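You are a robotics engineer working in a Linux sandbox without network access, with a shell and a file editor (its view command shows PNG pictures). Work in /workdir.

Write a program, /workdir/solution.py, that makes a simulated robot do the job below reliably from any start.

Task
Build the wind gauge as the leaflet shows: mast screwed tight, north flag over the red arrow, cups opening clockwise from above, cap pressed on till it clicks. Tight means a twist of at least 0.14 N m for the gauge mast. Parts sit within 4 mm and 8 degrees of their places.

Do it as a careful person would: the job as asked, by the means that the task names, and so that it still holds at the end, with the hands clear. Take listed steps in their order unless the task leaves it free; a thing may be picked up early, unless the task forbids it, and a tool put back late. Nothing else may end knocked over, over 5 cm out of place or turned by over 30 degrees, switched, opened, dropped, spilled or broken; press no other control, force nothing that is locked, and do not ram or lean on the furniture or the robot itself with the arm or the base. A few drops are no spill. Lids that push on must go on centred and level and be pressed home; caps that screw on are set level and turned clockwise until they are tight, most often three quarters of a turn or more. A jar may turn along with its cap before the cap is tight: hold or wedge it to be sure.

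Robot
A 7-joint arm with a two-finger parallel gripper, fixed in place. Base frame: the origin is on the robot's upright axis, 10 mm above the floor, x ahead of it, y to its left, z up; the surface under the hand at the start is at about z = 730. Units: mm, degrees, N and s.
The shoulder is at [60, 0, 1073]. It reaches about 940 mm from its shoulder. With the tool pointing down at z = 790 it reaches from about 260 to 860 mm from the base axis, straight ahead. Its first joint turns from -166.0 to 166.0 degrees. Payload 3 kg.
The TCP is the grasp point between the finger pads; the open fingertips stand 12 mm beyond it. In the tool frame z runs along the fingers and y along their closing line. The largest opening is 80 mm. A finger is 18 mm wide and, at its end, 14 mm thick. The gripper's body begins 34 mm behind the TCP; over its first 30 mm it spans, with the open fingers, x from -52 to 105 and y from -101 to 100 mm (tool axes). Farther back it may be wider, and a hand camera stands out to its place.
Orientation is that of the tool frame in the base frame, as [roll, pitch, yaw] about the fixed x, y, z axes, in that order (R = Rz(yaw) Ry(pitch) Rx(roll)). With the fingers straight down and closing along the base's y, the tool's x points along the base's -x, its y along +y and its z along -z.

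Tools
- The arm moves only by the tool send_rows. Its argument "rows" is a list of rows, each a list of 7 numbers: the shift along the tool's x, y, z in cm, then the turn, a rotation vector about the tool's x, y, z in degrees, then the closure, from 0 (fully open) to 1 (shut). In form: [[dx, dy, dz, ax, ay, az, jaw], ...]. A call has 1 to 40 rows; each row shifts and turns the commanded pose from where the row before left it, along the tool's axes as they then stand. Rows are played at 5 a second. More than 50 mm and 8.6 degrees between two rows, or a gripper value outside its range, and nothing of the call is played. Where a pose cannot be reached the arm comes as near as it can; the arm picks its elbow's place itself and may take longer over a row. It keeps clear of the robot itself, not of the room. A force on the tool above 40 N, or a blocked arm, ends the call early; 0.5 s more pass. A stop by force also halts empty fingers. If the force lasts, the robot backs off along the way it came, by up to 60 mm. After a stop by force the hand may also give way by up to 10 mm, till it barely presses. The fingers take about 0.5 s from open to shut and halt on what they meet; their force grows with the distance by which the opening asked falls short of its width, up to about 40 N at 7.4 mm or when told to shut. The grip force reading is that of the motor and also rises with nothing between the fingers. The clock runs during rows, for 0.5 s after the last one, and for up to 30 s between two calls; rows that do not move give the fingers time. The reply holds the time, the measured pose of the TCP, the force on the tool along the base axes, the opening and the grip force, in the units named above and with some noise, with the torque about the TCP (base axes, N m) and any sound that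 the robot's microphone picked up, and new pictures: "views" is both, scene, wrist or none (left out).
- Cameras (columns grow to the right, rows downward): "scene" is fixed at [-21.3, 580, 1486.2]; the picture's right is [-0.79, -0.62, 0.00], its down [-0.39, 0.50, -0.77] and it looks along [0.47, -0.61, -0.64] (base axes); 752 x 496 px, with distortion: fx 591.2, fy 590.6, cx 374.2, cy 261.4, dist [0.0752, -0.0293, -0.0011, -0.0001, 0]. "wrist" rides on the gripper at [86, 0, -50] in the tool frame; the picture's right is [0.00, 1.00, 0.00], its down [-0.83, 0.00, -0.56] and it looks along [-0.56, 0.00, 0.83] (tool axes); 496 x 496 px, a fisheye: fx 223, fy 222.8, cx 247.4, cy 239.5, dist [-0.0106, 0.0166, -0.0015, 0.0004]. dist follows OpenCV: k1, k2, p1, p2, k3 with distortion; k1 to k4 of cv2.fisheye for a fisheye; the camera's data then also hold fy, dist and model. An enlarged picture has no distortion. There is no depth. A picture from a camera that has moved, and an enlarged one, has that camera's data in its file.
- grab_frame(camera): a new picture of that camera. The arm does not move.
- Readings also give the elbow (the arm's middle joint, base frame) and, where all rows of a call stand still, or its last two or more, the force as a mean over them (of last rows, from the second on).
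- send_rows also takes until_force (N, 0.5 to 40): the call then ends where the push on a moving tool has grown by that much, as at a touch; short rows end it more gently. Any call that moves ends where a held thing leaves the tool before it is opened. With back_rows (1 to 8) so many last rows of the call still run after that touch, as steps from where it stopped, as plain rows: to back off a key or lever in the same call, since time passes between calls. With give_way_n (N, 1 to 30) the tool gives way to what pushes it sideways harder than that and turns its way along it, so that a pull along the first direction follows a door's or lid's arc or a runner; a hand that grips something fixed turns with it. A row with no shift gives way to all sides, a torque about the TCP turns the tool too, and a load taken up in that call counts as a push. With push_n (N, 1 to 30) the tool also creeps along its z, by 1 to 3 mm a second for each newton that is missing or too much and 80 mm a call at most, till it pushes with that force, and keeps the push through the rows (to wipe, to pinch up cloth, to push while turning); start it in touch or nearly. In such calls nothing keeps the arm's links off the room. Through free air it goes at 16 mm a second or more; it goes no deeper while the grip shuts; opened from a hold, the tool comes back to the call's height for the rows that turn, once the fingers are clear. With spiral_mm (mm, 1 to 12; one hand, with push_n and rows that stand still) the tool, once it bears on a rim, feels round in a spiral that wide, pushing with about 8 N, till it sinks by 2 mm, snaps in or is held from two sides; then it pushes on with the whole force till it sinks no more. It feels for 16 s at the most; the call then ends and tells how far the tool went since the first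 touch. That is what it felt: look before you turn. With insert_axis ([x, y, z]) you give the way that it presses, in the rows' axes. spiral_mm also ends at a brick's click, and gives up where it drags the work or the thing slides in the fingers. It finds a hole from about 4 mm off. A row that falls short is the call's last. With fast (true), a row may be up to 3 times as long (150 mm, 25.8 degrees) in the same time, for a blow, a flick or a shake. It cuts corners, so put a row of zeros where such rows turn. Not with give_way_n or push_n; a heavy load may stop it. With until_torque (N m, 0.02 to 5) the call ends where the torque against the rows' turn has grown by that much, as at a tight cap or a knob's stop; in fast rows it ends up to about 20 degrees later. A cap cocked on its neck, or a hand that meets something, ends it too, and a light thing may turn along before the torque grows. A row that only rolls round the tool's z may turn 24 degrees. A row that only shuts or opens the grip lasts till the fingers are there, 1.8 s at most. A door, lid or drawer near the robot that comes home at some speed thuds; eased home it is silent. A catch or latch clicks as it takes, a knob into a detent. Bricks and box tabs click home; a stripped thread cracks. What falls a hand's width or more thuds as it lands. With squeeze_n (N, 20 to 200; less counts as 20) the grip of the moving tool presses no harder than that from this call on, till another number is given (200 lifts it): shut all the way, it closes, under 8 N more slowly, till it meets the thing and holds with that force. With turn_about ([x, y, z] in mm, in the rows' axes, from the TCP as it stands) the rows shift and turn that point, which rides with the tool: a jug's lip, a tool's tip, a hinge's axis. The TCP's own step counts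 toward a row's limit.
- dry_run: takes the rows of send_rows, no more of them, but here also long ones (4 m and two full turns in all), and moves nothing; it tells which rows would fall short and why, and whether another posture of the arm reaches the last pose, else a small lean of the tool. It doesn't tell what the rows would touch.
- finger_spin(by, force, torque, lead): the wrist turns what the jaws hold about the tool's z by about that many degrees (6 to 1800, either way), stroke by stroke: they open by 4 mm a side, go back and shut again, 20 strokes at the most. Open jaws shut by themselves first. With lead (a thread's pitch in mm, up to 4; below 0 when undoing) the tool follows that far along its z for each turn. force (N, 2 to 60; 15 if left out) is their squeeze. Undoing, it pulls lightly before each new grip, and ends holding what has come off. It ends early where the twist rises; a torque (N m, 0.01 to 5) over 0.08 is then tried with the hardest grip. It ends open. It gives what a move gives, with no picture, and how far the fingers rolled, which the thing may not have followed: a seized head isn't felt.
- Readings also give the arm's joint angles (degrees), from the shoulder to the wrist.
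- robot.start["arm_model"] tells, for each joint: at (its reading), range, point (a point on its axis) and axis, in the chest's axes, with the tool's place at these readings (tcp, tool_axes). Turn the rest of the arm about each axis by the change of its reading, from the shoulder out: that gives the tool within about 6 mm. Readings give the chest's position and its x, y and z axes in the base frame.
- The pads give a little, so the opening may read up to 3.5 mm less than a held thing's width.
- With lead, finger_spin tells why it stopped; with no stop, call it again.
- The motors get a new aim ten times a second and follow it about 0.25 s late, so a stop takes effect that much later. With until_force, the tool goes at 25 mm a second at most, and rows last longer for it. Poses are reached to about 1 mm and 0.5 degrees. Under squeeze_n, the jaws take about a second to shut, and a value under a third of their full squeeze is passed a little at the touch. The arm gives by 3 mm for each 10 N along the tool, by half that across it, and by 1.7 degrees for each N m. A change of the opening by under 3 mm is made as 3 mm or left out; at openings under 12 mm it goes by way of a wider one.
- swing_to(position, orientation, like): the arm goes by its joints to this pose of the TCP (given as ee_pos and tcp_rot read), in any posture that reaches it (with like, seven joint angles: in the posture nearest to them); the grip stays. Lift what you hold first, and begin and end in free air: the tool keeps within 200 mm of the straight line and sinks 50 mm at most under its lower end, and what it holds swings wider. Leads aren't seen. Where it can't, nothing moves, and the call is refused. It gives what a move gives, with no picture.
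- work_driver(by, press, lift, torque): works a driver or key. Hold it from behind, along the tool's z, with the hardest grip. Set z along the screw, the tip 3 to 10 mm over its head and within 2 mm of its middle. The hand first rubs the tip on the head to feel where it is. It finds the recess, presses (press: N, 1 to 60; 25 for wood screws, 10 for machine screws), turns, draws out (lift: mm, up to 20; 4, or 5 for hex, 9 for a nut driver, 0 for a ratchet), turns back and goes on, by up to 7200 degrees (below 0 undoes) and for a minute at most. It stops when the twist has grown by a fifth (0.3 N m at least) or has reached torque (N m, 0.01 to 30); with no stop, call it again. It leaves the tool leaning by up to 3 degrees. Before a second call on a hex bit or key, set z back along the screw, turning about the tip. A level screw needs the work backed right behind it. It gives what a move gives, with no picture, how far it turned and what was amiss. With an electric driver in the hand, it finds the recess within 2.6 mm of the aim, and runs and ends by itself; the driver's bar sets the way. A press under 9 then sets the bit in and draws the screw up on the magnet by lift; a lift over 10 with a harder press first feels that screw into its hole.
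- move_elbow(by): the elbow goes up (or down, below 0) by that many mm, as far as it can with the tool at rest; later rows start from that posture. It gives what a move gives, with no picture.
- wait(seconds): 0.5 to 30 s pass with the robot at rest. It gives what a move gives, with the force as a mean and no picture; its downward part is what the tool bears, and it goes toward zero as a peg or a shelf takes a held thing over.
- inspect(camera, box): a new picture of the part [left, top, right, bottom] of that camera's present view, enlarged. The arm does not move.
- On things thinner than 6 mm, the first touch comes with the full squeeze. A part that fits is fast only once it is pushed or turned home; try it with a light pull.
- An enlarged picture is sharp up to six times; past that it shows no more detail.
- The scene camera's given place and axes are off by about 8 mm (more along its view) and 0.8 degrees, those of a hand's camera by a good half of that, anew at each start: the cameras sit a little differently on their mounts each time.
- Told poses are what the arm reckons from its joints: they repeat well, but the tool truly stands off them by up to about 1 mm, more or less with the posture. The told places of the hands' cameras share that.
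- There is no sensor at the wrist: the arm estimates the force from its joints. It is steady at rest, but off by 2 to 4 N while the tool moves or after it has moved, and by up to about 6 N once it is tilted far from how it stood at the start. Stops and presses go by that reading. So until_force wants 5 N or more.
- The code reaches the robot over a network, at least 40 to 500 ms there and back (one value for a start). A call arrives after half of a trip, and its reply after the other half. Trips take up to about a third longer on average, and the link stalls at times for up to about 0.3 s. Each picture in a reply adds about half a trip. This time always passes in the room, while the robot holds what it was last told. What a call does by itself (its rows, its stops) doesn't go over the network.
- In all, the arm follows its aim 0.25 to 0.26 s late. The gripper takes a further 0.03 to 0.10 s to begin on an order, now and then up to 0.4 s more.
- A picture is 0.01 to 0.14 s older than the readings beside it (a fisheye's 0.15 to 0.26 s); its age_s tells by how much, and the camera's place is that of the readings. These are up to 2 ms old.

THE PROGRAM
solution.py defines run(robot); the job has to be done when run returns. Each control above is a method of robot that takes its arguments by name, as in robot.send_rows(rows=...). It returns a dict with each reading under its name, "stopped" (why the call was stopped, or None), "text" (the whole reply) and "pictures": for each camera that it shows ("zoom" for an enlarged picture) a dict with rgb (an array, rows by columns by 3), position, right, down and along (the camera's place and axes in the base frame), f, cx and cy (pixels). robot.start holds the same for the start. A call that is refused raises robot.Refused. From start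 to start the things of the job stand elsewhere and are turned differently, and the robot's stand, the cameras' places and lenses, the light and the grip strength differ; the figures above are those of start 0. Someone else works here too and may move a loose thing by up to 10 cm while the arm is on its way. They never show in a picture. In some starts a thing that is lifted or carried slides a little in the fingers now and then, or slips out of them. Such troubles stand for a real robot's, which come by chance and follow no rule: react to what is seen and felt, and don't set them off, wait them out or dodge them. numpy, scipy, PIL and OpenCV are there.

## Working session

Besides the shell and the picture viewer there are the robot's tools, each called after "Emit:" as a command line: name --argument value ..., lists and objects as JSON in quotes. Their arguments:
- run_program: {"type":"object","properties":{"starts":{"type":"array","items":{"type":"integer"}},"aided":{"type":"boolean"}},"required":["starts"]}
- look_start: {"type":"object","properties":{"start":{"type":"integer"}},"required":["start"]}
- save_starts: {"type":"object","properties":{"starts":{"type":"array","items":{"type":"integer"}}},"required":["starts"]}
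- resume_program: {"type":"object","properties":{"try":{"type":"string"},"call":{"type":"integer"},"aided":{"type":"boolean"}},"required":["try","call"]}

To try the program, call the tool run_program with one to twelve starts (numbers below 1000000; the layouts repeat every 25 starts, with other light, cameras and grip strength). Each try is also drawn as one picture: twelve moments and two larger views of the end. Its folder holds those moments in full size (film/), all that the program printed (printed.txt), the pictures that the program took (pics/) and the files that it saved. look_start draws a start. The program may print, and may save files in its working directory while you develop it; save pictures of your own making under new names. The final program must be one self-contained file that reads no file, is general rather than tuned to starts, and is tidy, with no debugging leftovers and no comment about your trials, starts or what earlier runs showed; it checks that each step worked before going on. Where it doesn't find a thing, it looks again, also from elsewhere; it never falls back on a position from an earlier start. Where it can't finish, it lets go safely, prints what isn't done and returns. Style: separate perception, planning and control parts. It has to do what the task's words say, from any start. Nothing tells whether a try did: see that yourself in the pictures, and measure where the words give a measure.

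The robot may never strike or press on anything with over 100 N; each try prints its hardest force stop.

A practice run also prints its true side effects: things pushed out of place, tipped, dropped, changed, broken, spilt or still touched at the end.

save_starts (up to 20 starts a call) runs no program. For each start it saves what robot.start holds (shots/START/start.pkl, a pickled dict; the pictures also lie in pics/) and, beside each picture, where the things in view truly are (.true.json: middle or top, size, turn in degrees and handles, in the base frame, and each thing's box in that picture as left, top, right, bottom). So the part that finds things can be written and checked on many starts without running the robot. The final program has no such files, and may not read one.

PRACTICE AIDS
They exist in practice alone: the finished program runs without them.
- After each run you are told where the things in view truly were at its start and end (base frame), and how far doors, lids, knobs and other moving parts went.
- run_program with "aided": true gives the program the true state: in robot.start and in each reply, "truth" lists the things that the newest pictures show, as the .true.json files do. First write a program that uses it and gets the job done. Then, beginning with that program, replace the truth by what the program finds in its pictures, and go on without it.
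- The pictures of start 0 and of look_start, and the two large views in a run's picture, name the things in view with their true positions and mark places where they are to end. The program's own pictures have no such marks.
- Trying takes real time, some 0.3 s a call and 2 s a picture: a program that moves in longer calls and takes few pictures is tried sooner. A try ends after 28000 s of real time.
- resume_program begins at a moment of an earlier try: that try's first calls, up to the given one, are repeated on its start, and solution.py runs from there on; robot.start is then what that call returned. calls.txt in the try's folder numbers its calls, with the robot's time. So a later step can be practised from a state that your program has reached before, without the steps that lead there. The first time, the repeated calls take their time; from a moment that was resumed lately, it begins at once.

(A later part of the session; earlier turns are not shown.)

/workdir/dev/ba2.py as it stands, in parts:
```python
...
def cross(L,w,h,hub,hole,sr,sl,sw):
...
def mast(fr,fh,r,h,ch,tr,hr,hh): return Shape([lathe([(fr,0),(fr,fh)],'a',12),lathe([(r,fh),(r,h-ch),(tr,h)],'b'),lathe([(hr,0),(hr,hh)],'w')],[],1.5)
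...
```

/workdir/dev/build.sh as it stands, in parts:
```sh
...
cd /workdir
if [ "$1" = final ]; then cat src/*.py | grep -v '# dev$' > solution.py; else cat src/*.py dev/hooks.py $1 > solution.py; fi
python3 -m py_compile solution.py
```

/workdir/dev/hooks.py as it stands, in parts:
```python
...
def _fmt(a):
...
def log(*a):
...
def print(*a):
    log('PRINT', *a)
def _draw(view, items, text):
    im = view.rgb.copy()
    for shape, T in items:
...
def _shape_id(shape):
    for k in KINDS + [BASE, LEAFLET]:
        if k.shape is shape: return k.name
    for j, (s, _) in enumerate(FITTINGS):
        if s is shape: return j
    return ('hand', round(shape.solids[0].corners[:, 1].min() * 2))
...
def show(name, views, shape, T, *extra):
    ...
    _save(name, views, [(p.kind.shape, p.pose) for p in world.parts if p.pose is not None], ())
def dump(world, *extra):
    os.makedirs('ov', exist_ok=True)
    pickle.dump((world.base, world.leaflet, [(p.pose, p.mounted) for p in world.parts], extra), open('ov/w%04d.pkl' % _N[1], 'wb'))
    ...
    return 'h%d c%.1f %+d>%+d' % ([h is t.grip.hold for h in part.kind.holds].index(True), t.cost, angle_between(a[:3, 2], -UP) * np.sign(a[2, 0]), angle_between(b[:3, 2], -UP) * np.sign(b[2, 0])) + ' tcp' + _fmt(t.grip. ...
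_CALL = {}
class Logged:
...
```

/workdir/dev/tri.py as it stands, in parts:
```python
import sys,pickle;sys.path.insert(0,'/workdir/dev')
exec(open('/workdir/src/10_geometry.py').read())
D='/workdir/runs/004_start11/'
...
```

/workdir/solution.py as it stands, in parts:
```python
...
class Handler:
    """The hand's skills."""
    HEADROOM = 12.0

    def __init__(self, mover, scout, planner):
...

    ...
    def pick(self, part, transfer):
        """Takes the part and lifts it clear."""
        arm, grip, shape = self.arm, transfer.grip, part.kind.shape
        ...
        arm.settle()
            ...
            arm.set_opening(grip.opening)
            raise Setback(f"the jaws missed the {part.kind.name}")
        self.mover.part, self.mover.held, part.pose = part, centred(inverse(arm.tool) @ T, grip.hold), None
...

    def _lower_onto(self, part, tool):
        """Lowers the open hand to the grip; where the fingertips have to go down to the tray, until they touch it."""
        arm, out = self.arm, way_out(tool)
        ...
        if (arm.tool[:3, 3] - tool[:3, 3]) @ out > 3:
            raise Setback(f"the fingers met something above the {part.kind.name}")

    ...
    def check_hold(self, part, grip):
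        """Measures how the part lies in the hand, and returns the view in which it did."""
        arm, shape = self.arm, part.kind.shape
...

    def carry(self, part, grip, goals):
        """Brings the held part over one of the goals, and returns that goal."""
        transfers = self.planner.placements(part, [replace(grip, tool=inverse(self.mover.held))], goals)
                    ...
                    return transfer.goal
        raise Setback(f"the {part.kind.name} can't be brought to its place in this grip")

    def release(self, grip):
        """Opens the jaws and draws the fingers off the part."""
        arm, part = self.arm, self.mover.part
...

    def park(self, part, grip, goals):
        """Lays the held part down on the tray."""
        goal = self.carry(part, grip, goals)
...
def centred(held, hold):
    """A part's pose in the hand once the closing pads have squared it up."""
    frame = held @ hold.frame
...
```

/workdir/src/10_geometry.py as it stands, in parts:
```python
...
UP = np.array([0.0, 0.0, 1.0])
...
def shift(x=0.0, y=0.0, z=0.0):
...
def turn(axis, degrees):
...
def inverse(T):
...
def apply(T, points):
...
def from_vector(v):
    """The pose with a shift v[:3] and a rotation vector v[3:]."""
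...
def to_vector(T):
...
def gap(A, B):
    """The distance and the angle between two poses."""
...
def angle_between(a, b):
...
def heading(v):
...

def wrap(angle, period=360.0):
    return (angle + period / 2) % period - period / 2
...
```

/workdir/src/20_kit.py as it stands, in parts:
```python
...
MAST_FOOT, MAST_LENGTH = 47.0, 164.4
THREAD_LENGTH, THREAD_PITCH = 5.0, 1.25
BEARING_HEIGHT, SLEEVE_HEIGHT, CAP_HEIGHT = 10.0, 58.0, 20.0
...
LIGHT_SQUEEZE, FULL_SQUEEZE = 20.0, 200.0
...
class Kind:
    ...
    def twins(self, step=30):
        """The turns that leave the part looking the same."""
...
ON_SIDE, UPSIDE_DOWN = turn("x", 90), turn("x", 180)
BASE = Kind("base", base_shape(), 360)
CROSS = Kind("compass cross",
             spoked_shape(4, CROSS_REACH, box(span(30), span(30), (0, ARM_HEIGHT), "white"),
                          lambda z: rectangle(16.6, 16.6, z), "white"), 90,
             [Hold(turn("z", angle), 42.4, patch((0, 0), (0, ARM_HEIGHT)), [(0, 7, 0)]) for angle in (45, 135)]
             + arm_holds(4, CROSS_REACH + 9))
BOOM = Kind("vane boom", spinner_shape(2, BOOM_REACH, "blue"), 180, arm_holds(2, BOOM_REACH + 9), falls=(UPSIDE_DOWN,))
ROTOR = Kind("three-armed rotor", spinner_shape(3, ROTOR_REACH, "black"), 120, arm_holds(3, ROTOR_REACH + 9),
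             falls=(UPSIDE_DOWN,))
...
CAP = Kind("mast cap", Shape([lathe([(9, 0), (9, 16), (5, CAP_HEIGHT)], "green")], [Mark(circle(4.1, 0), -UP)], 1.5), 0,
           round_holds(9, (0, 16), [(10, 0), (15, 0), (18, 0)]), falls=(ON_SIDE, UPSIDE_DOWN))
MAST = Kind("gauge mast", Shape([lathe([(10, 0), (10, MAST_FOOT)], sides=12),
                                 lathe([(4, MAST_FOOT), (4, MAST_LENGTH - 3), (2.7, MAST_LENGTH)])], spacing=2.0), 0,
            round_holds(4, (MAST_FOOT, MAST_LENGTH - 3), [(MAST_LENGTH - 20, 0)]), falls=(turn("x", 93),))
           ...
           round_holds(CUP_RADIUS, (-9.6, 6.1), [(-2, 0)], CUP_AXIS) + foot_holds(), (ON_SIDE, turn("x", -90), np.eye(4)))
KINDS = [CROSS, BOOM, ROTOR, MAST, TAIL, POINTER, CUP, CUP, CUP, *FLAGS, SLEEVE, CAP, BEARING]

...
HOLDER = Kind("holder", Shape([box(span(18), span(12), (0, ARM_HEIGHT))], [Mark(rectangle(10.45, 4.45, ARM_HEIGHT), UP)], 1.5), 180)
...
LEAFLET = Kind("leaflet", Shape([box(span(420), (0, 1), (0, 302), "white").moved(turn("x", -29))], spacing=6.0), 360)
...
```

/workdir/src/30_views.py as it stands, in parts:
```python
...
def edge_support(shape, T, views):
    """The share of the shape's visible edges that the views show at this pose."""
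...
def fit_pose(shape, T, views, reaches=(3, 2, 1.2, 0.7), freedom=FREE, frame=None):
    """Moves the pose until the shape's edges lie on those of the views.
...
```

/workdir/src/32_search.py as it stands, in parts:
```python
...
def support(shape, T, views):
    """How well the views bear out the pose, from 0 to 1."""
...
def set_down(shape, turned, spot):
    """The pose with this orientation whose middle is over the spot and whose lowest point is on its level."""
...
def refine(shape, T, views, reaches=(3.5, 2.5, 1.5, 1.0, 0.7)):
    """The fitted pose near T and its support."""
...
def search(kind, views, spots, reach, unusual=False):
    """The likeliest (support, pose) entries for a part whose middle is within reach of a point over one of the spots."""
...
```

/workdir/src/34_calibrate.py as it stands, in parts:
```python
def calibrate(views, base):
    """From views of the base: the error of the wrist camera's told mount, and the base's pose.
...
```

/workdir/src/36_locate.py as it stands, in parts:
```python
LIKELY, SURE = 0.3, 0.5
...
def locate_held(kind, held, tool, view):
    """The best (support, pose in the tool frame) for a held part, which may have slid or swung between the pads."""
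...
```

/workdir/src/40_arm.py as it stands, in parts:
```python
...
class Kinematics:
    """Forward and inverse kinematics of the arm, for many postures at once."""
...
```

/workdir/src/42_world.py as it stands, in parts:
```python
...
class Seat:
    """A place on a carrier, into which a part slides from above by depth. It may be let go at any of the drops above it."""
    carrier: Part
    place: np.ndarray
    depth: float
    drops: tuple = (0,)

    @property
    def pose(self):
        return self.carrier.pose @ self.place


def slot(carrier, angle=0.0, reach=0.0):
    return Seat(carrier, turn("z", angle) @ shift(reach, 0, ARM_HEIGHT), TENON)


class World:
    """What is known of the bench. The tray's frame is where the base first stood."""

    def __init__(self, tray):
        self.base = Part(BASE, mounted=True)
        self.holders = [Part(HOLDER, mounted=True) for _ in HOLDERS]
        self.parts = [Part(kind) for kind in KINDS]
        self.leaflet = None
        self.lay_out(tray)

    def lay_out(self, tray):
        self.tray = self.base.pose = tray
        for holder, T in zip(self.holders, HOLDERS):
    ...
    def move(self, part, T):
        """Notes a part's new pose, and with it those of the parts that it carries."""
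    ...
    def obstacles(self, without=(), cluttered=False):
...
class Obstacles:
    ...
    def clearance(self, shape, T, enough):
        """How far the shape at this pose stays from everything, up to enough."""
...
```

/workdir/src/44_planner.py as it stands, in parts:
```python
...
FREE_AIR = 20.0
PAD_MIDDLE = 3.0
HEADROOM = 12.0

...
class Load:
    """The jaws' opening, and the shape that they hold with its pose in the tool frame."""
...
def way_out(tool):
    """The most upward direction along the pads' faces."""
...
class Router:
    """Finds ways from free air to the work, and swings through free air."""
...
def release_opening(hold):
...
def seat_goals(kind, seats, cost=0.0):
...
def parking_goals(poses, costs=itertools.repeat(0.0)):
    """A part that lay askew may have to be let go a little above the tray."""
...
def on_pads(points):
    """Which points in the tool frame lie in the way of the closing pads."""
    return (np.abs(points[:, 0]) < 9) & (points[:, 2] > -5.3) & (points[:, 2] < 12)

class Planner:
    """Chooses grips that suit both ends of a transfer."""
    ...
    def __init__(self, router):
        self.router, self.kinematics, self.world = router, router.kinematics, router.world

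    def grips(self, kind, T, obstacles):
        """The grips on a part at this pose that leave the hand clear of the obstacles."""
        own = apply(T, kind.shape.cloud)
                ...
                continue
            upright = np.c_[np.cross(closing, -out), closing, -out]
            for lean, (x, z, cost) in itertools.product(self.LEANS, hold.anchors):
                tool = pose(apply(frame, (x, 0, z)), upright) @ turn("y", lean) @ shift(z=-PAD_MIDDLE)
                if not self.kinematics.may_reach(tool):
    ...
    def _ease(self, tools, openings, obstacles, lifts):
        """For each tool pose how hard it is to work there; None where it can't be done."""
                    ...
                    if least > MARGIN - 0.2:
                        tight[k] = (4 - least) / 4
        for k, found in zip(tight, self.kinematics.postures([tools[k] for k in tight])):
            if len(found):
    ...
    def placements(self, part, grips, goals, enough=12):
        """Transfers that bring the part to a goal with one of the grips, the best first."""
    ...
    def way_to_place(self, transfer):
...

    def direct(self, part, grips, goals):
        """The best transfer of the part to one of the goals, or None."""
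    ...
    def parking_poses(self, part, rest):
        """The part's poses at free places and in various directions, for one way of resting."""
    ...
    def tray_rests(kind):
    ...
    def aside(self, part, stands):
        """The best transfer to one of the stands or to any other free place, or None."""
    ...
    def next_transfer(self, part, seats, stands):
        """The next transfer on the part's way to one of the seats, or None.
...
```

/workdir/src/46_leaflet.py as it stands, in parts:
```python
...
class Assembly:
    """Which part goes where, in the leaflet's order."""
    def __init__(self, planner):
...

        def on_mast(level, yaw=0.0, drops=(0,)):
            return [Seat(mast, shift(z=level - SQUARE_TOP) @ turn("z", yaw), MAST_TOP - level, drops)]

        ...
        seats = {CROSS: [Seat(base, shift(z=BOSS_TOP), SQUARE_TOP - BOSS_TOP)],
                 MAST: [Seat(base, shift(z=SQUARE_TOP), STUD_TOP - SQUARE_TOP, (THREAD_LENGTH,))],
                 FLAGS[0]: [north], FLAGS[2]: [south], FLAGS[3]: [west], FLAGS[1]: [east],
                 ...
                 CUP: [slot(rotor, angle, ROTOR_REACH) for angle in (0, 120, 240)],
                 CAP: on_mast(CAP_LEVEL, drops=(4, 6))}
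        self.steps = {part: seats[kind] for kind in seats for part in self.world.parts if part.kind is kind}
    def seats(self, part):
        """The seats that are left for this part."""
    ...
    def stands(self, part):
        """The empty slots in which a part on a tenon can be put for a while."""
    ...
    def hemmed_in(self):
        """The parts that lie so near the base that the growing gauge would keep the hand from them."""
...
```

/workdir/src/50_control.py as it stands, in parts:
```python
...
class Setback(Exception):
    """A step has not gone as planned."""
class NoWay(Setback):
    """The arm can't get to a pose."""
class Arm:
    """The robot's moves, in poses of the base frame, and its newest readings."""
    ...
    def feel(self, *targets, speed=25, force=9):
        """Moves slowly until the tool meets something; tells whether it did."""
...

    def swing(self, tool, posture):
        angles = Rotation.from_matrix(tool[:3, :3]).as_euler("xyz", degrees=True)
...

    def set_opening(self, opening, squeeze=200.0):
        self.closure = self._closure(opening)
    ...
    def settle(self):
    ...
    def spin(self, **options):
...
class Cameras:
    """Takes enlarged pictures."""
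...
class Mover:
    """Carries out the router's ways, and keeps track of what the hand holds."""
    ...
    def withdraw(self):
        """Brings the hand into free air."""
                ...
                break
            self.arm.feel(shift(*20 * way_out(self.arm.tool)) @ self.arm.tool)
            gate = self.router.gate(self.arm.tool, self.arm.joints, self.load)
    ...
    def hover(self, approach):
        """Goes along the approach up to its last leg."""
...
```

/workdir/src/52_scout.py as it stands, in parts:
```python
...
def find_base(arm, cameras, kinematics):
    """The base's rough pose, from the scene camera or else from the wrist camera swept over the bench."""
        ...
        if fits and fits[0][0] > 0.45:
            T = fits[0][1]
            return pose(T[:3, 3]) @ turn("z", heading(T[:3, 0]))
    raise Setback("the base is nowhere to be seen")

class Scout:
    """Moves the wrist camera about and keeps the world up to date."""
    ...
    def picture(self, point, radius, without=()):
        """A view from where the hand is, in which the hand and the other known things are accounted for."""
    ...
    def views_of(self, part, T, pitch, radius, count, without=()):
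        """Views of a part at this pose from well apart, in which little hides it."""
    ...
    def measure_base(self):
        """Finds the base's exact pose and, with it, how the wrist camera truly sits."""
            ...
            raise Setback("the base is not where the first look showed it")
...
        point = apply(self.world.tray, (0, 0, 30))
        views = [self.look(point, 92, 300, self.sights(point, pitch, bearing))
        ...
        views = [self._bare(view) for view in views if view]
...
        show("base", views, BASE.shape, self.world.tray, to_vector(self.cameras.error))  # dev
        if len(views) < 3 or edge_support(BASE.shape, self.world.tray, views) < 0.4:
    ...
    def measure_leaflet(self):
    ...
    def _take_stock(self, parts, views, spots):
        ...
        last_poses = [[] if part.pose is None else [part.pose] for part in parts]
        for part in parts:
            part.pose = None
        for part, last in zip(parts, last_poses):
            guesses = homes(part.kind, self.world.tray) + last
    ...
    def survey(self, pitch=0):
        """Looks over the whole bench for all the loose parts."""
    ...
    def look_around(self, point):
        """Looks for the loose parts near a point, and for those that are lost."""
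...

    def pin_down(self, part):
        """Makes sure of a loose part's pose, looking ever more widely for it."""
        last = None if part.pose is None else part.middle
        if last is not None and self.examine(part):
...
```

```bash
cd /workdir && cat > src/54_handler.py <<'EOF'


# =============================================================================
# Control: taking parts and putting them in place
# =============================================================================

def centred(held, hold):
    """A part's pose in the hand once the closing pads have squared it up."""
    frame = held @ hold.frame
    normal = frame[:3, 1] * np.sign(frame[1, 1])
    squared = from_vector(np.r_[0, 0, 0, np.degrees(np.cross(normal, (0, 1, 0)))]) @ pose(axes=frame[:3, :3])
    return shift(frame[0, 3], 0, frame[2, 3]) @ squared @ inverse(hold.frame)


class Handler:
    """The hand's skills."""
    PROBES = ((0, 0), (0, 1.5), (0, -1.5), (1.5, 0), (-1.5, 0), (0, 3), (0, -3), (2, 2), (-2, -2), (2, -2), (-2, 2))
    TIGHT = 0.16

    def __init__(self, mover, scout, planner):
        self.mover, self.scout, self.planner = mover, scout, planner
        self.arm, self.world = mover.arm, scout.world
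        self.grip = self.taken_from = None

    @property
    def held_pose(self):
        return self.arm.tool @ self.mover.held

    def carry_out(self, transfer):
        self.pick(transfer)
        if transfer.goal.seat:
            self.insert(seat_goals(transfer.part.kind, [transfer.goal.seat]))
        else:
            self.park(parking_goals([transfer.goal.pose]))

    @contextlib.contextmanager
    def _attempt_at(self, tool):
        """After a setback at this pose of the tool, plans prefer other poses."""
        try:
            yield
        except Setback:
            self.planner.shunned.append(tool)
            raise

    def pick(self, transfer):
        """Takes the part and lifts it clear."""
        arm, part, grip = self.arm, transfer.part, transfer.grip
        with self._attempt_at(part.pose @ grip.tool):
            arm.set_opening(grip.opening)
            self.mover.hover(transfer.way_in)
            self.scout.sight_from_above(part, (part.pose @ grip.tool)[:3, 3])
            self._lower_onto(part, part.pose @ grip.tool)
            arm.set_opening(0, grip.hold.squeeze)
            log("shut", arm.opening, grip.hold.width, to_vector(inverse(part.pose @ grip.tool) @ arm.tool))  # dev
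            self.grip, self.taken_from = grip, part.pose
            if not self._holds():
                arm.set_opening(grip.opening)
                raise Setback(f"the jaws missed the {part.kind.name}")
            self.mover.part, self.mover.held = part, centred(inverse(arm.tool) @ part.pose, grip.hold)
            part.pose = part.seat = None
            if arm.nudge(30 * UP, force=15):
                raise Setback(f"the {part.kind.name} has not come up with the hand")
            self.check_hold()

    def _lower_onto(self, part, tool):
        """Lowers the open hand to the grip; where the fingertips have to go down to the tray, until they touch it."""
        arm, out = self.arm, way_out(tool)
        is_low = Load(arm.opening).clearance(self.world.obstacles((part,)), shift(*-2 * out) @ tool, 1.0) < 0
        if not arm.feel(shift(*5 * out) @ tool):
            arm.nudge(tool[:3, 3] - 2.5 * is_low * out - arm.tool[:3, 3], speed=6, force=6)
        if (arm.tool[:3, 3] - tool[:3, 3]) @ out > 3:
            raise Setback(f"the fingers met something above the {part.kind.name}")

    def _holds(self):
        hold = self.grip.hold
        return (hold.width / 4 if hold.is_rough else max(hold.width - 4, 0.6)) < self.arm.opening < hold.width + 2.5

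    def check_hold(self):
        """Measures how the part lies in the hand, and returns the view in which it did."""
        arm, kind = self.arm, self.mover.part.kind
        arm.settle()
        if not self._holds():
            raise Setback(f"the {kind.name} has slipped")
        if self.grip.hold.is_rough:
            return None
        view = self.scout.picture(0.7 * self.held_pose[:3, 3] + 0.3 * arm.tool[:3, 3], 35 + 0.45 * np.linalg.norm(self.mover.held[:3, 3]))
        score, held = locate_held(kind, self.mover.held, arm.tool, view)
        show("held " + kind.name, [view], kind.shape, arm.tool @ held, score, to_vector(held @ inverse(self.mover.held)), arm.opening)  # dev
        if score < LIKELY - 0.1:
            raise Setback(f"the {kind.name} has turned in the fingers")
        self.mover.held = held
        return view

    def carry(self, goals):
        """Brings the held part over one of the goals, and returns that goal."""
        part = self.mover.part
        transfers = self.planner.placements(part, [replace(self.grip, tool=inverse(self.mover.held))], goals)
        for transfer in transfers[:10]:
            way = self.planner.way_to_place(transfer)
            if way:
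                with contextlib.suppress(NoWay), self._attempt_at(way.poses[-1]):
                    self.mover.hover(way)
                    return transfer.goal
        self.planner.shunned.append(self.taken_from @ self.grip.tool)
        raise Setback(f"the {part.kind.name} can't be brought to its place in this grip")

    def release(self):
        """Opens the jaws and draws the fingers off the part."""
        self.mover.part.pose = self.held_pose
        self.mover.part = self.mover.held = None
        self.arm.set_opening(max(release_opening(self.grip.hold), self.arm.opening + 6))
        self.arm.nudge(25 * way_out(self.arm.tool), force=12)

    def park(self, goals):
        """Lays the held part down on the tray."""
        goal = self.carry(goals)
        self.arm.nudge(goal.pose[:3, 3] - UP - self.held_pose[:3, 3], speed=12, force=6)
        self.release()

    def insert(self, goals):
        """Puts the held part into its seat, probing round the mouth where it doesn't go in at once."""
        part, goal = self.mover.part, self.carry(goals)
        seat, depth = goal.seat, goal.lift - HEADROOM
        place = inverse(seat.pose) @ goal.pose
        with self._attempt_at(goal.pose @ inverse(self.mover.held)):
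            for probe in self.PROBES:
                self.scout.sight_carrier(seat.carrier, self.check_hold())
                if self._enter(seat.pose @ place @ shift(*probe, depth), depth):
                    break
                self.arm.nudge((HEADROOM - 2) * UP, force=15)
            else:
                raise Setback(f"the {part.kind.name} doesn't find its way in")
            self._slide_down(seat.pose @ place, beyond=4 * (depth == seat.depth))
        self.release()
        part.pose, part.seat = seat.pose @ pose((0, 0, seat.proud), place[:3, :3]), seat

    def _enter(self, mouth, depth):
        """Lines the part up at the pose in which it meets the seat's mouth, and pushes; tells whether it went in."""
        arm, tip = self.arm, (0, 0, self.mover.part.kind.shape.low[2])

        def way_to(height):
            return apply(mouth @ shift(z=height), tip) - apply(self.held_pose, tip)

        if gap(mouth, self.held_pose)[1] > 0.8 and arm.feel(mouth @ shift(z=HEADROOM - 3) @ inverse(self.mover.held), speed=12):
            return False
        for height in (6, 3):
            arm.nudge(way_to(height), speed=12)
        log("align", -way_to(0), gap(mouth, self.held_pose)[1], arm.force)  # dev
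        arm.nudge(way_to(1) * (0.7, 0.7, 1), (0, 0, -1 - min(depth, 7)), speed=6)
        log("enter", -way_to(0), arm.force, arm.stopped)  # dev
        return way_to(0)[2] > min(4.0, depth / 2)

    def _slide_down(self, target, beyond):
        """Lowers the part along what guides it, easing off any push from the side."""
        arm, axis = self.arm, target[:3, 2]

        def left():
            return (self.held_pose[:3, 3] - target[:3, 3]) @ axis

        for force in (10, 10, 20):
            stopped = False
            while left() > 5 and not stopped:
                ease = 0.1 * arm.force * (1, 1, 0) * (np.linalg.norm(arm.force[:2]) > 3)
                stopped = arm.nudge(ease - axis * min(left() - 3, 25), speed=20, force=force)
                log("down", (self.held_pose - target)[:3, 3], arm.force, arm.stopped)  # dev
            if left() <= 5:
                arm.nudge(-axis * (left() + beyond), speed=6, force=force)
                log("home", (self.held_pose - target)[:3, 3], arm.force, arm.stopped)  # dev
            if left() < 2.5 or not self._holds():
                return
        raise Setback(f"the {self.mover.part.kind.name} sticks on its way down")

    def let_go(self):
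        """After a setback: lays down what the hand still holds, or notes where it was lost."""
        arm, part = self.arm, self.mover.part
        if part is None:
            return
        arm.set_opening(0, self.grip.hold.squeeze)
        if arm.opening > 0.6:
            with contextlib.suppress(Setback):
                turns = [*self.planner.tray_rests(part.kind), pose(axes=self.taken_from[:3, :3])]
                poses = [T for rest in turns for T in self.planner.parking_poses(part, rest)] + [self.taken_from]
                return self.park(parking_goals(poses, np.linspace(0, 6, len(poses))))
        below = np.r_[self.held_pose[:2, 3], self.world.tray[2, 3]]
        self.release()
        part.pose = set_down(part.kind.shape, part.kind.rests[0], below)

    def _reach_from_above(self, T, opening):
        """Brings the hand over a pose, pointing down along its z, and returns the tool's pose there."""
        way = self.planner.way_to_any([T @ turn("z", yaw) @ UPSIDE_DOWN for yaw in range(0, 360, 15)], opening)
        if way is None:
            raise NoWay("the hand has no way to the top of the mast")
        self.arm.set_opening(opening)
        self.mover.hover(way)
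        return way.poses[-1]

    def screw_tight(self, mast):
        """Turns the mast clockwise until two tries in a row meet the twist that counts as tight."""
        arm = self.arm
        tool = self._reach_from_above(mast.seat.pose @ shift(z=MAST_LENGTH - 12), 20)
        self._lower_onto(mast, tool)
        stops = 0
        for _ in range(8):
            arm.spin(by=90 if stops else 600, force=60, lead=THREAD_PITCH, torque=self.TIGHT)
            log("spin", arm.text.split("fingers rolled")[1], (arm.tool - tool)[:3, 3])  # dev
            stops = stops + 1 if "torque asked" in (arm.stopped or "") else 0
            if stops == 2:
                break
            arm.nudge((tool[:3, 3] - arm.tool[:3, 3]) * (1, 1, 0))
        arm.nudge(35 * UP)
        if stops < 2:
            raise Setback("the mast doesn't get tight")

    def press_home(self, cap):
        """Presses on the cap with the shut fingers until it clicks."""
        arm = self.arm
        tool = self._reach_from_above(cap.seat.pose @ shift(z=CAP_HEIGHT + FINGERTIP), 0)
        clicked = False
        for force in (15, 25, 34):
            arm.nudge(tool[:3, 3] - 15 * UP - arm.tool[:3, 3], speed=5, force=force)
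            log("press", (arm.tool - tool)[:3, 3], arm.text)  # dev
            clicked = "click" in arm.text
            if clicked:
                break
        arm.nudge(25 * UP)
        if not clicked:
            raise Setback("the cap doesn't click")
EOF
cat > src/60_job.py <<'EOF'


# =============================================================================
# The job
# =============================================================================

class Job:
    MOST_MOVES = 12

    def __init__(self, robot):
        arm = Arm(robot)
        cameras, kinematics = Cameras(robot, arm), Kinematics(robot.start)
        self.world = World(find_base(arm, cameras, kinematics))
        router = Router(kinematics, self.world)
        self.mover, self.planner = Mover(arm, router), Planner(router)
        self.assembly = Assembly(self.planner)
        self.scout = Scout(self.mover, cameras)
        self.handler = Handler(self.mover, self.scout, self.planner)

    def persist(self, step, tries):
        """Repeats a step until it tells that it is done; tells whether it did."""
        for _ in range(tries):
            try:
                if step():
                    return True
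            except Setback as setback:
                print(f"Setback: {setback}.")
                self.handler.let_go()
        return False

    def get_bearings(self):
        self.scout.measure_base()
        self.scout.measure_leaflet()
        self.scout.survey()
        dump(self.world, self.planner)  # dev
        return True

    def carry_out(self, transfer):
        log("PLAN", describe(transfer))  # dev
        if transfer.goal.seat:
            self.scout.measure_carrier(transfer.goal.seat.carrier)
        self.handler.carry_out(transfer)

    def set_aside(self, part):
        self.scout.pin_down(part)
        transfer = self.planner.aside(part, self.assembly.stands(part))
        if transfer:
            self.carry_out(transfer)
        return True

    def advance(self, part):
        """Makes the part's next move toward its seat, or fastens it there; tells whether it is mounted."""
        self.scout.pin_down(part)
        seat = next((seat for seat in self.assembly.seats(part) if seat.holds(part, loosely=True)), None)
        if seat:
            part.seat = seat
            fasten = {MAST: self.handler.screw_tight, CAP: self.handler.press_home}.get(part.kind)
            if fasten:
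                fasten(part)
                self.scout.pin_down(part)
            part.mounted = seat.holds(part)
            log("MOUNTED", part.kind.name, part.mounted, seat.misfit(part))  # dev
            return part.mounted
        dump(self.world, self.planner)  # dev
        measured = [part]
        while (transfer := self.assembly.next_transfer(part)) and transfer.part not in measured:
            self.scout.pin_down(transfer.part)
            measured.append(transfer.part)
        if transfer is None:
            self.scout.look_around(part.middle)
            raise Setback(f"the hand has no way to take the {part.kind.name}")
        self.carry_out(transfer)
        return False

    def assemble(self):
        """Takes the leaflet's steps that are still open, in their order; tells whether all are done."""
        return all(part.mounted or self.persist(functools.partial(self.advance, part), self.MOST_MOVES)
                   for part in self.assembly.steps)

    def inspect(self):
        """Looks the finished gauge over; tells whether every part still sits in its place."""
        for part in self.assembly.steps:
            part.mounted = self.scout.measure(part) and part.seat.holds(part)
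            log("FINAL", part.kind.name, part.mounted, part.seat.misfit(part), to_vector(inverse(part.seat.pose) @ part.pose)[5])  # dev
        return all(part.mounted for part in self.world.parts)

    def build(self):
        if self.persist(self.get_bearings, 3):
            for part in self.assembly.hemmed_in():
                self.persist(functools.partial(self.set_aside, part), 4)
            self.persist(lambda: not self.assemble() or self.inspect(), 3)
        with contextlib.suppress(Setback):
            self.mover.withdraw()
        return [part.kind.name for part in self.assembly.steps if not part.mounted]


def run(robot):
    robot = Logged(robot)  # dev
    try:
        missing = Job(robot).build()
    except Setback as setback:
        print(f"Not done: {setback}, so nothing is built.")
    else:
        print("Not done: " + ", ".join(missing) + "." if missing else "The wind gauge is built.")
EOF
python3 - <<'EOF'
def sub(f,a,b,n=1):
    s=open(f).read(); assert a in s,(f,a); open(f,'w').write(s.replace(a,b) if n==0 else s.replace(a,b,n))
w='src/42_world.py'
sub(w,'''    """A place on a carrier, into which a part slides from above by depth. It may be let go at any of the drops above it."""
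    carrier: Part
    place: np.ndarray
    depth: float
    drops: tuple = (0,)

    @property
    def pose(self):
        return self.carrier.pose @ self.place
''','''    """A place on a carrier, into which a part slides from above by depth.

    It may be let go at any of the drops above the place, and stands proud of it until it is fastened.
    """
    carrier: Part
    place: np.ndarray
    depth: float
    drops: tuple = (0,)
    proud: float = 0.0

    @property
    def pose(self):
        return self.carrier.pose @ self.place

    def misfit(self, part):
        """How far the part is from the place: sideways, upward, and in degrees. Parts that spin on the mast may point any way."""
        T = inverse(self.pose) @ part.pose
        if part.kind in SPINNERS or not part.kind.period:
            angle = angle_between(T[:3, 2], UP)
        else:
            angle = min(gap(T, twin)[1] for twin in part.kind.twins())
        return np.array([np.linalg.norm(T[:2, 3]), T[2, 3], angle])

    def holds(self, part, loosely=False):
        sideways, upward, angle = self.misfit(part)
        return sideways < 3.5 and -3.5 < upward < 3 + loosely * self.proud and angle < 7
''')
sub('src/20_kit.py','KINDS = [CROSS','SPINNERS = (BOOM, ROTOR)\nKINDS = [CROSS')
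sub('src/46_leaflet.py','def on_mast(level, yaw=0.0, drops=(0,)):','def on_mast(level, yaw=0.0, **more):')
sub('src/46_leaflet.py','MAST_TOP - level, drops)]','MAST_TOP - level, **more)]')
sub('src/46_leaflet.py','(THREAD_LENGTH,))','(THREAD_LENGTH,), THREAD_LENGTH)')
sub('src/46_leaflet.py','drops=(4, 6))','drops=(4, 6), proud=6)')
p='src/44_planner.py'
sub(p,'PAD_MIDDLE = 3.0\n','PAD_MIDDLE, FINGERTIP = 3.0, 12.0\n')
sub(p,'(points[:, 2] < 12)','(points[:, 2] < FINGERTIP)')
sub(p,'''router, router.kinematics, router.world

    def grips''','''router, router.kinematics, router.world
        self.shunned = []

    def grips''')
sub(p,'''                        tight[k] = (4 - least) / 4
''','''                        tight[k] = (4 - least) / 4 + 2 * sum(np.all(np.less(gap(tool, T), (20, 18))) for T in self.shunned)
''')
sub(p,'''    def direct(self''','''    def way_to_any(self, tools, opening):
        """The way down to the easiest of these poses of the empty hand, or None."""
        eases = self._ease(tools, [opening] * len(tools), self.world.obstacles(), [[30 * UP]] * len(tools))
        ranked = sorted((ease, k) for k, ease in enumerate(eases) if ease is not None)
        return next(filter(None, (self.way(tools[k], 30 * UP, Load(opening)) for _, k in ranked)), None)

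    def direct(self''')
sub('src/54_handler.py','shift(z=CAP_HEIGHT + FINGERTIP), 0)','shift(z=cap.seat.misfit(cap)[1] + CAP_HEIGHT + FINGERTIP + 2), 0)')
sub('src/54_handler.py','tool[:3, 3] - 15 * UP','tool[:3, 3] - 25 * UP')
c='src/50_control.py'
sub(c,'''    def swing(self, tool''','''    def nudge(self, *vectors, **options):
        """Feels its way along the vectors, one after the other, without turning."""
        return self.feel(*(shift(*way) @ self.tool for way in np.cumsum(vectors, axis=0)), **options)

    def swing(self, tool''')
sub(c,'squeeze=200.0','squeeze=FULL_SQUEEZE')
sub(c,'self.arm.feel(shift(*20 * way_out(self.arm.tool)) @ self.arm.tool)','self.arm.nudge(20 * way_out(self.arm.tool))')
s='src/52_scout.py'
sub(s,'''        self.world.tray = pose(fits[0][1][:3, 3]) @ turn("z", heading(fits[0][1][:3, 0]))
''','''        self.world.lay_out(upright(fits[0][1]))
''')
sub(s,'''            T = fits[0][1]
            return pose(T[:3, 3]) @ turn("z", heading(T[:3, 0]))
''','''            return upright(fits[0][1])
''')
sub('src/10_geometry.py','''def wrap(''','''def upright(T):
    return pose(T[:3, 3]) @ turn("z", heading(T[:3, 0]))


def wrap(''')
sub(p,'upright = np.c_[np.cross(closing, -out), closing, -out]','axes = np.c_[np.cross(closing, -out), closing, -out]')
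sub(p,'(x, 0, z)), upright)','(x, 0, z)), axes)')
sub(s,'''        self.cameras.error, self.world.tray = calibrate(views, self.world.tray)
''','''        self.cameras.error, T = calibrate(views, self.world.tray)
        self.world.lay_out(T)
''')
sub(s,'''        for part in parts:
            part.pose = None
''','''        for part in parts:
            part.pose = part.seat = None
''')
sub(s,'''    def pin_down(self, part):
        """Makes sure of a loose part's pose, looking ever more widely for it."""
''','''    def measure(self, part):
        """Measures a part that sits in a seat or carries one; tells whether it is there."""
        kind = part.kind
        views = self.views_of(part, part.pose, 40, max(45, kind.shape.radius + 15), 2)
        score, T = refine(kind.shape, part.pose, views)
        if score < SURE and kind in SPINNERS:
            fits = [refine(kind.shape, part.pose @ turn("z", wrap(yaw, kind.period)), views) for yaw in range(0, kind.period, 5)]
            score, T = max(fits, key=lambda fit: fit[0])
        if not kind.period:
            T = T @ turn("z", heading((inverse(T) @ part.pose)[:3, 0]))
        show("measure " + kind.name, views, kind.shape, T, score, to_vector(inverse(part.pose) @ T))  # dev
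        if score > LIKELY:
            self.world.move(part, T)
        return score > LIKELY

    def measure_carrier(self, carrier):
        """Measures a carrier; where it isn't found, the base may have been moved with all that is on it."""
        if self.measure(carrier):
            return
        base = self.world.base
        views = self.views_of(base, base.pose, 35, 190, 2, [part for part in self.world.parts if part.seat])
        fits = search(BASE, views, [base.pose[:3, 3]], 110)
        if fits and fits[0][0] > LIKELY:
            self.world.move(base, upright(fits[0][1]))
            self.measure(base)
        if not self.measure(carrier):
            raise Setback(f"the {carrier.kind.name} is not where it was")

    def sight_from_above(self, part, point):
        """Corrects a part's pose by a look at the point where the hand is about to take it."""
        shape = part.kind.shape
        self.arm.settle()
        view = self.picture(point, min(shape.radius + 25, 60), (part,))
        T = fit_pose(shape, part.pose, [view], (3, 2, 1.2, 0.7), (2, 2, 0.3, 0.2, 0.2, 2))
        show("hover " + part.kind.name, [view], shape, T, support(shape, T, [view]), to_vector(inverse(part.pose) @ T))  # dev
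        if support(shape, T, [view]) < LIKELY - 0.05:
            raise Setback(f"the {part.kind.name} is no longer where it lay")
        part.pose = T

    def sight_carrier(self, carrier, view):
        """Corrects a carrier's pose by the view from the hand's place over its seat."""
        shape = carrier.kind.shape
        freedom = (0.5, 0.5, 0.2, 0.7, 0.7, 2) if carrier.kind in SPINNERS else (0.6, 0.6, 0.2, 0.01, 0.01, 0.3)
        view.blockers = [(other, T) for other, T in view.blockers if T is not carrier.pose]
        view.blockers.append((self.mover.part.kind.shape, self.arm.tool @ self.mover.held))
        T = fit_pose(shape, carrier.pose, [view], (2, 1.2, 0.7, 0.5), freedom, pose(carrier.pose[:3, 3]))
        show("carrier " + carrier.kind.name, [view], shape, T, edge_support(shape, T, [view]), to_vector(inverse(carrier.pose) @ T))  # dev
        if edge_support(shape, T, [view]) > LIKELY:
            self.world.move(carrier, T)

    def pin_down(self, part):
        """Makes sure of a part's pose, looking ever more widely for it."""
        if part.seat:
            self.measure_carrier(part.seat.carrier)
            if self.measure(part) and part.seat.holds(part, loosely=True):
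                return
            part.seat = None
''')
h='dev/hooks.py'
t=open(h).read()
a=t.index('def dump('); b=t.index('_CALL = {}')
t=t[:a]+'''def dump(world, planner):
    os.makedirs('ov', exist_ok=True)
    pickle.dump(dict(tray=world.tray, base=world.base.pose, leaflet=world.leaflet, parts=[(p.pose, p.mounted) for p in world.parts], kin=planner.kinematics.__dict__, shunned=planner.shunned), open('ov/w%04d.pkl' % _N[1], 'wb'))
def describe(t):
    if t is None: return None
    part = t.part; a = part.pose @ t.grip.tool; b = t.goal.pose @ t.grip.tool
    return '%s -> %s %s c%.1f %+d>%+d' % (part.kind.name, t.goal.seat.carrier.kind.name if t.goal.seat else 'park', 'R' if t.grip.hold.is_rough else 'h%d' % [h is t.grip.hold for h in part.kind.holds].index(True), t.cost, angle_between(a[:3, 2], -UP) * np.sign(a[2, 0]), angle_between(b[:3, 2], -UP) * np.sign(b[2, 0])) + ' tcp' + _fmt(t.grip.tool[:3, 3])
'''+t[b:]
t=t.replace("KINDS + [BASE, LEAFLET]","KINDS + [BASE, LEAFLET, HOLDER]").replace("    log('PRINT', *a)\n","    log('PRINT', *a)\n    if not str(a[0]).startswith('Setback'): builtins.print(*a)\n")
open(h,'w').write(t)
EOF
timeout 570 python3 -u dev/plantest.py
```

```text
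0 CLEAR eas R c4 +0>+0 | sou: stand h0 c5 -20>+79, h1 c1 +0>+0, | cup: park h7 c5 -1>+0, h8 c1 -19>+72, | cup: park h12 c6 +58>+74, h8 c1 -9>+81, 25s
2 CLEAR eas h0 c1 +0>+0 | CLEAR sle h3 c1 +0>+0 | nor: park h2 c13 +35>+5, h0 c5 +59>-40, | sou: stand h0 c5 -20>+80, h1 c1 +0>+0, | wes: park h2 c9 +40>+39, h0 c5 +54>-45, | eas: park h0 c7 +0>+0, h0 c5 +54>-45, 26s
3 nor: park h0 c6 +0>+0, stand h0 c5 -19>+80, h1 c1 +0>+0, | sou: park h0 c6 +0>+0, stand h0 c5 -19>+80, h1 c1 +4>+4, | wes: park R c5 +0>+0, park [sle] h4 c1 +0>+0, park [rot] h0 c1 +0>+0, park [eas] R c5 +29>+29, NONE | eas: stand h0 c10 -35>+64, h1 c1 -9>-9, 35s
7 CLEAR eas h3 c4 -10>-9 | nor: park [cup] h5 c2 -15>-14, NONE | wes: park [sle] h11 c1 -10>-9, park [cup] h7 c3 +25>+33, NONE | eas: park [cap] h10 c1 +0>+0, stand [tai] h0 c0 +0>+3, park [bea] h3 c2 +0>-2, park [cup] h9 c2 +0>+0, park [cup] h3 c2 +0>+0, park [cup] h3 c2 +0>+0, park [cup] h3 c2 +0>+0, LOOP 41s
8 nor: stand h0 c7 +40>-60, h1 c1 +0>+0, | wes: park h0 c8 +15>+0, h0 c5 +54>-45, | cup: park h9 c2 -1>+0, h8 c1 -9>+81, 23s
11 nor: park h0 c5 +0>+0, h0 c3 +50>-50, | sou: stand h0 c6 -20>+79, h1 c1 +0>+0, | wes: park R c4 +0>+0, stand [eas] h1 c1 +0>+0, stand [eas] h1 c1 +0>+0, stand [cup] h6 c1 +0>-1, park [sle] h8 c1 +0>+0, park h0 c7 +0>+0, h0 c5 +54>-45, 35s
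13 nor: park h2 c6 -10>+10, h0 c3 +45>-54, | sou: park h3 c11 +20>+19, stand h0 c5 -19>+80, h1 c1 +4>+4, | wes: park [sle] h3 c1 +0>+0, park [rot] h0 c1 -5>-4, NONE | eas: park [cap] h9 c1 +0>+0, park [sle] h5 c1 +0>+0, park h0 c9 +15>+14, h0 c6 +54>-44, 34s
14 nor: park h0 c7 -8>-17, stand h0 c5 -19>+80, h1 c1 +0>+0, | sou: park h0 c6 +0>+0, stand h0 c5 -19>+80, h1 c1 +0>+0, | wes: park [cup] h9 c3 -5>-12, park [sle] h7 c1 +0>+0, park [cup] h8 c1 +0>-1, park [eas] R c4 -9>-9, NONE | eas: park [cap] h4 c1 +0>+0, stand [tai] h0 c0 +0>-3, stand h0 c7 -25>+75, h1 c1 +0>+0, | cup: park R c9 +59>+59, h9 c3 +55>-54, 44s
17 nor: park h3 c11 -25>-24, h0 c4 +59>-40, | sou: park h2 c7 +0>+0, h0 c4 +59>-40, | wes: park R c4 +0>+0, park h0 c11 +0>+0, stand h0 c9 +54>-45, h1 c1 +4>+4, | eas: park R c13 +39>+39, h0 c6 +54>-45, | cup: stand h4 c5 +55>-45, h6 c1 +0>+0, | cup: park h7 c10 +45>+48, stand h4 c5 +54>-44, h5 c1 +14>+14, 32s
23 CLEAR eas R c4 +0>+0 | CLEAR sle h11 c1 +0>+0 | nor: stand h0 c5 -20>+79, h1 c1 +0>+0, | sou: park h0 c6 +0>+0, h0 c3 +54>-45, | wes: park [rot] h0 c1 -5>-5, NONE | eas: park h0 c8 +0>+0, h0 c6 +54>-45, | cup: park h12 c8 +25>+24, h7 c2 +50>-42, 30s
20 CLEAR eas h3 c4 +0>-1 | nor: park h0 c6 +0>+0, stand h0 c5 -19>+80, h1 c1 +0>+0, | sou: park h2 c9 -10>-9, stand h0 c5 -19>+80, h1 c1 +4>+4, | wes: park h3 c11 -5>-6, h0 c5 +54>-45, | eas: park [cap] h10 c1 +0>-1, park [sle] h11 c1 +0>-2, park h0 c9 +0>+0, h0 c6 +54>-44, | cup: park h8 c6 -2>-2, stand h4 c5 -39>+56, h6 c1 +0>+0, 39s
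24 CLEAR eas h2 c3 +20>+20 | CLEAR sle h1 c1 +0>+0 | sou: park h3 c9 +45>+45, h0 c3 +50>-50, | wes: park [rot] h0 c1 +0>+0, park h0 c8 +5>+4, h0 c5 +54>-45, | eas: h0 c6 +50>-50, | cup: park h6 c2 +0>+0, h9 c1 -9>+82, 28s
```

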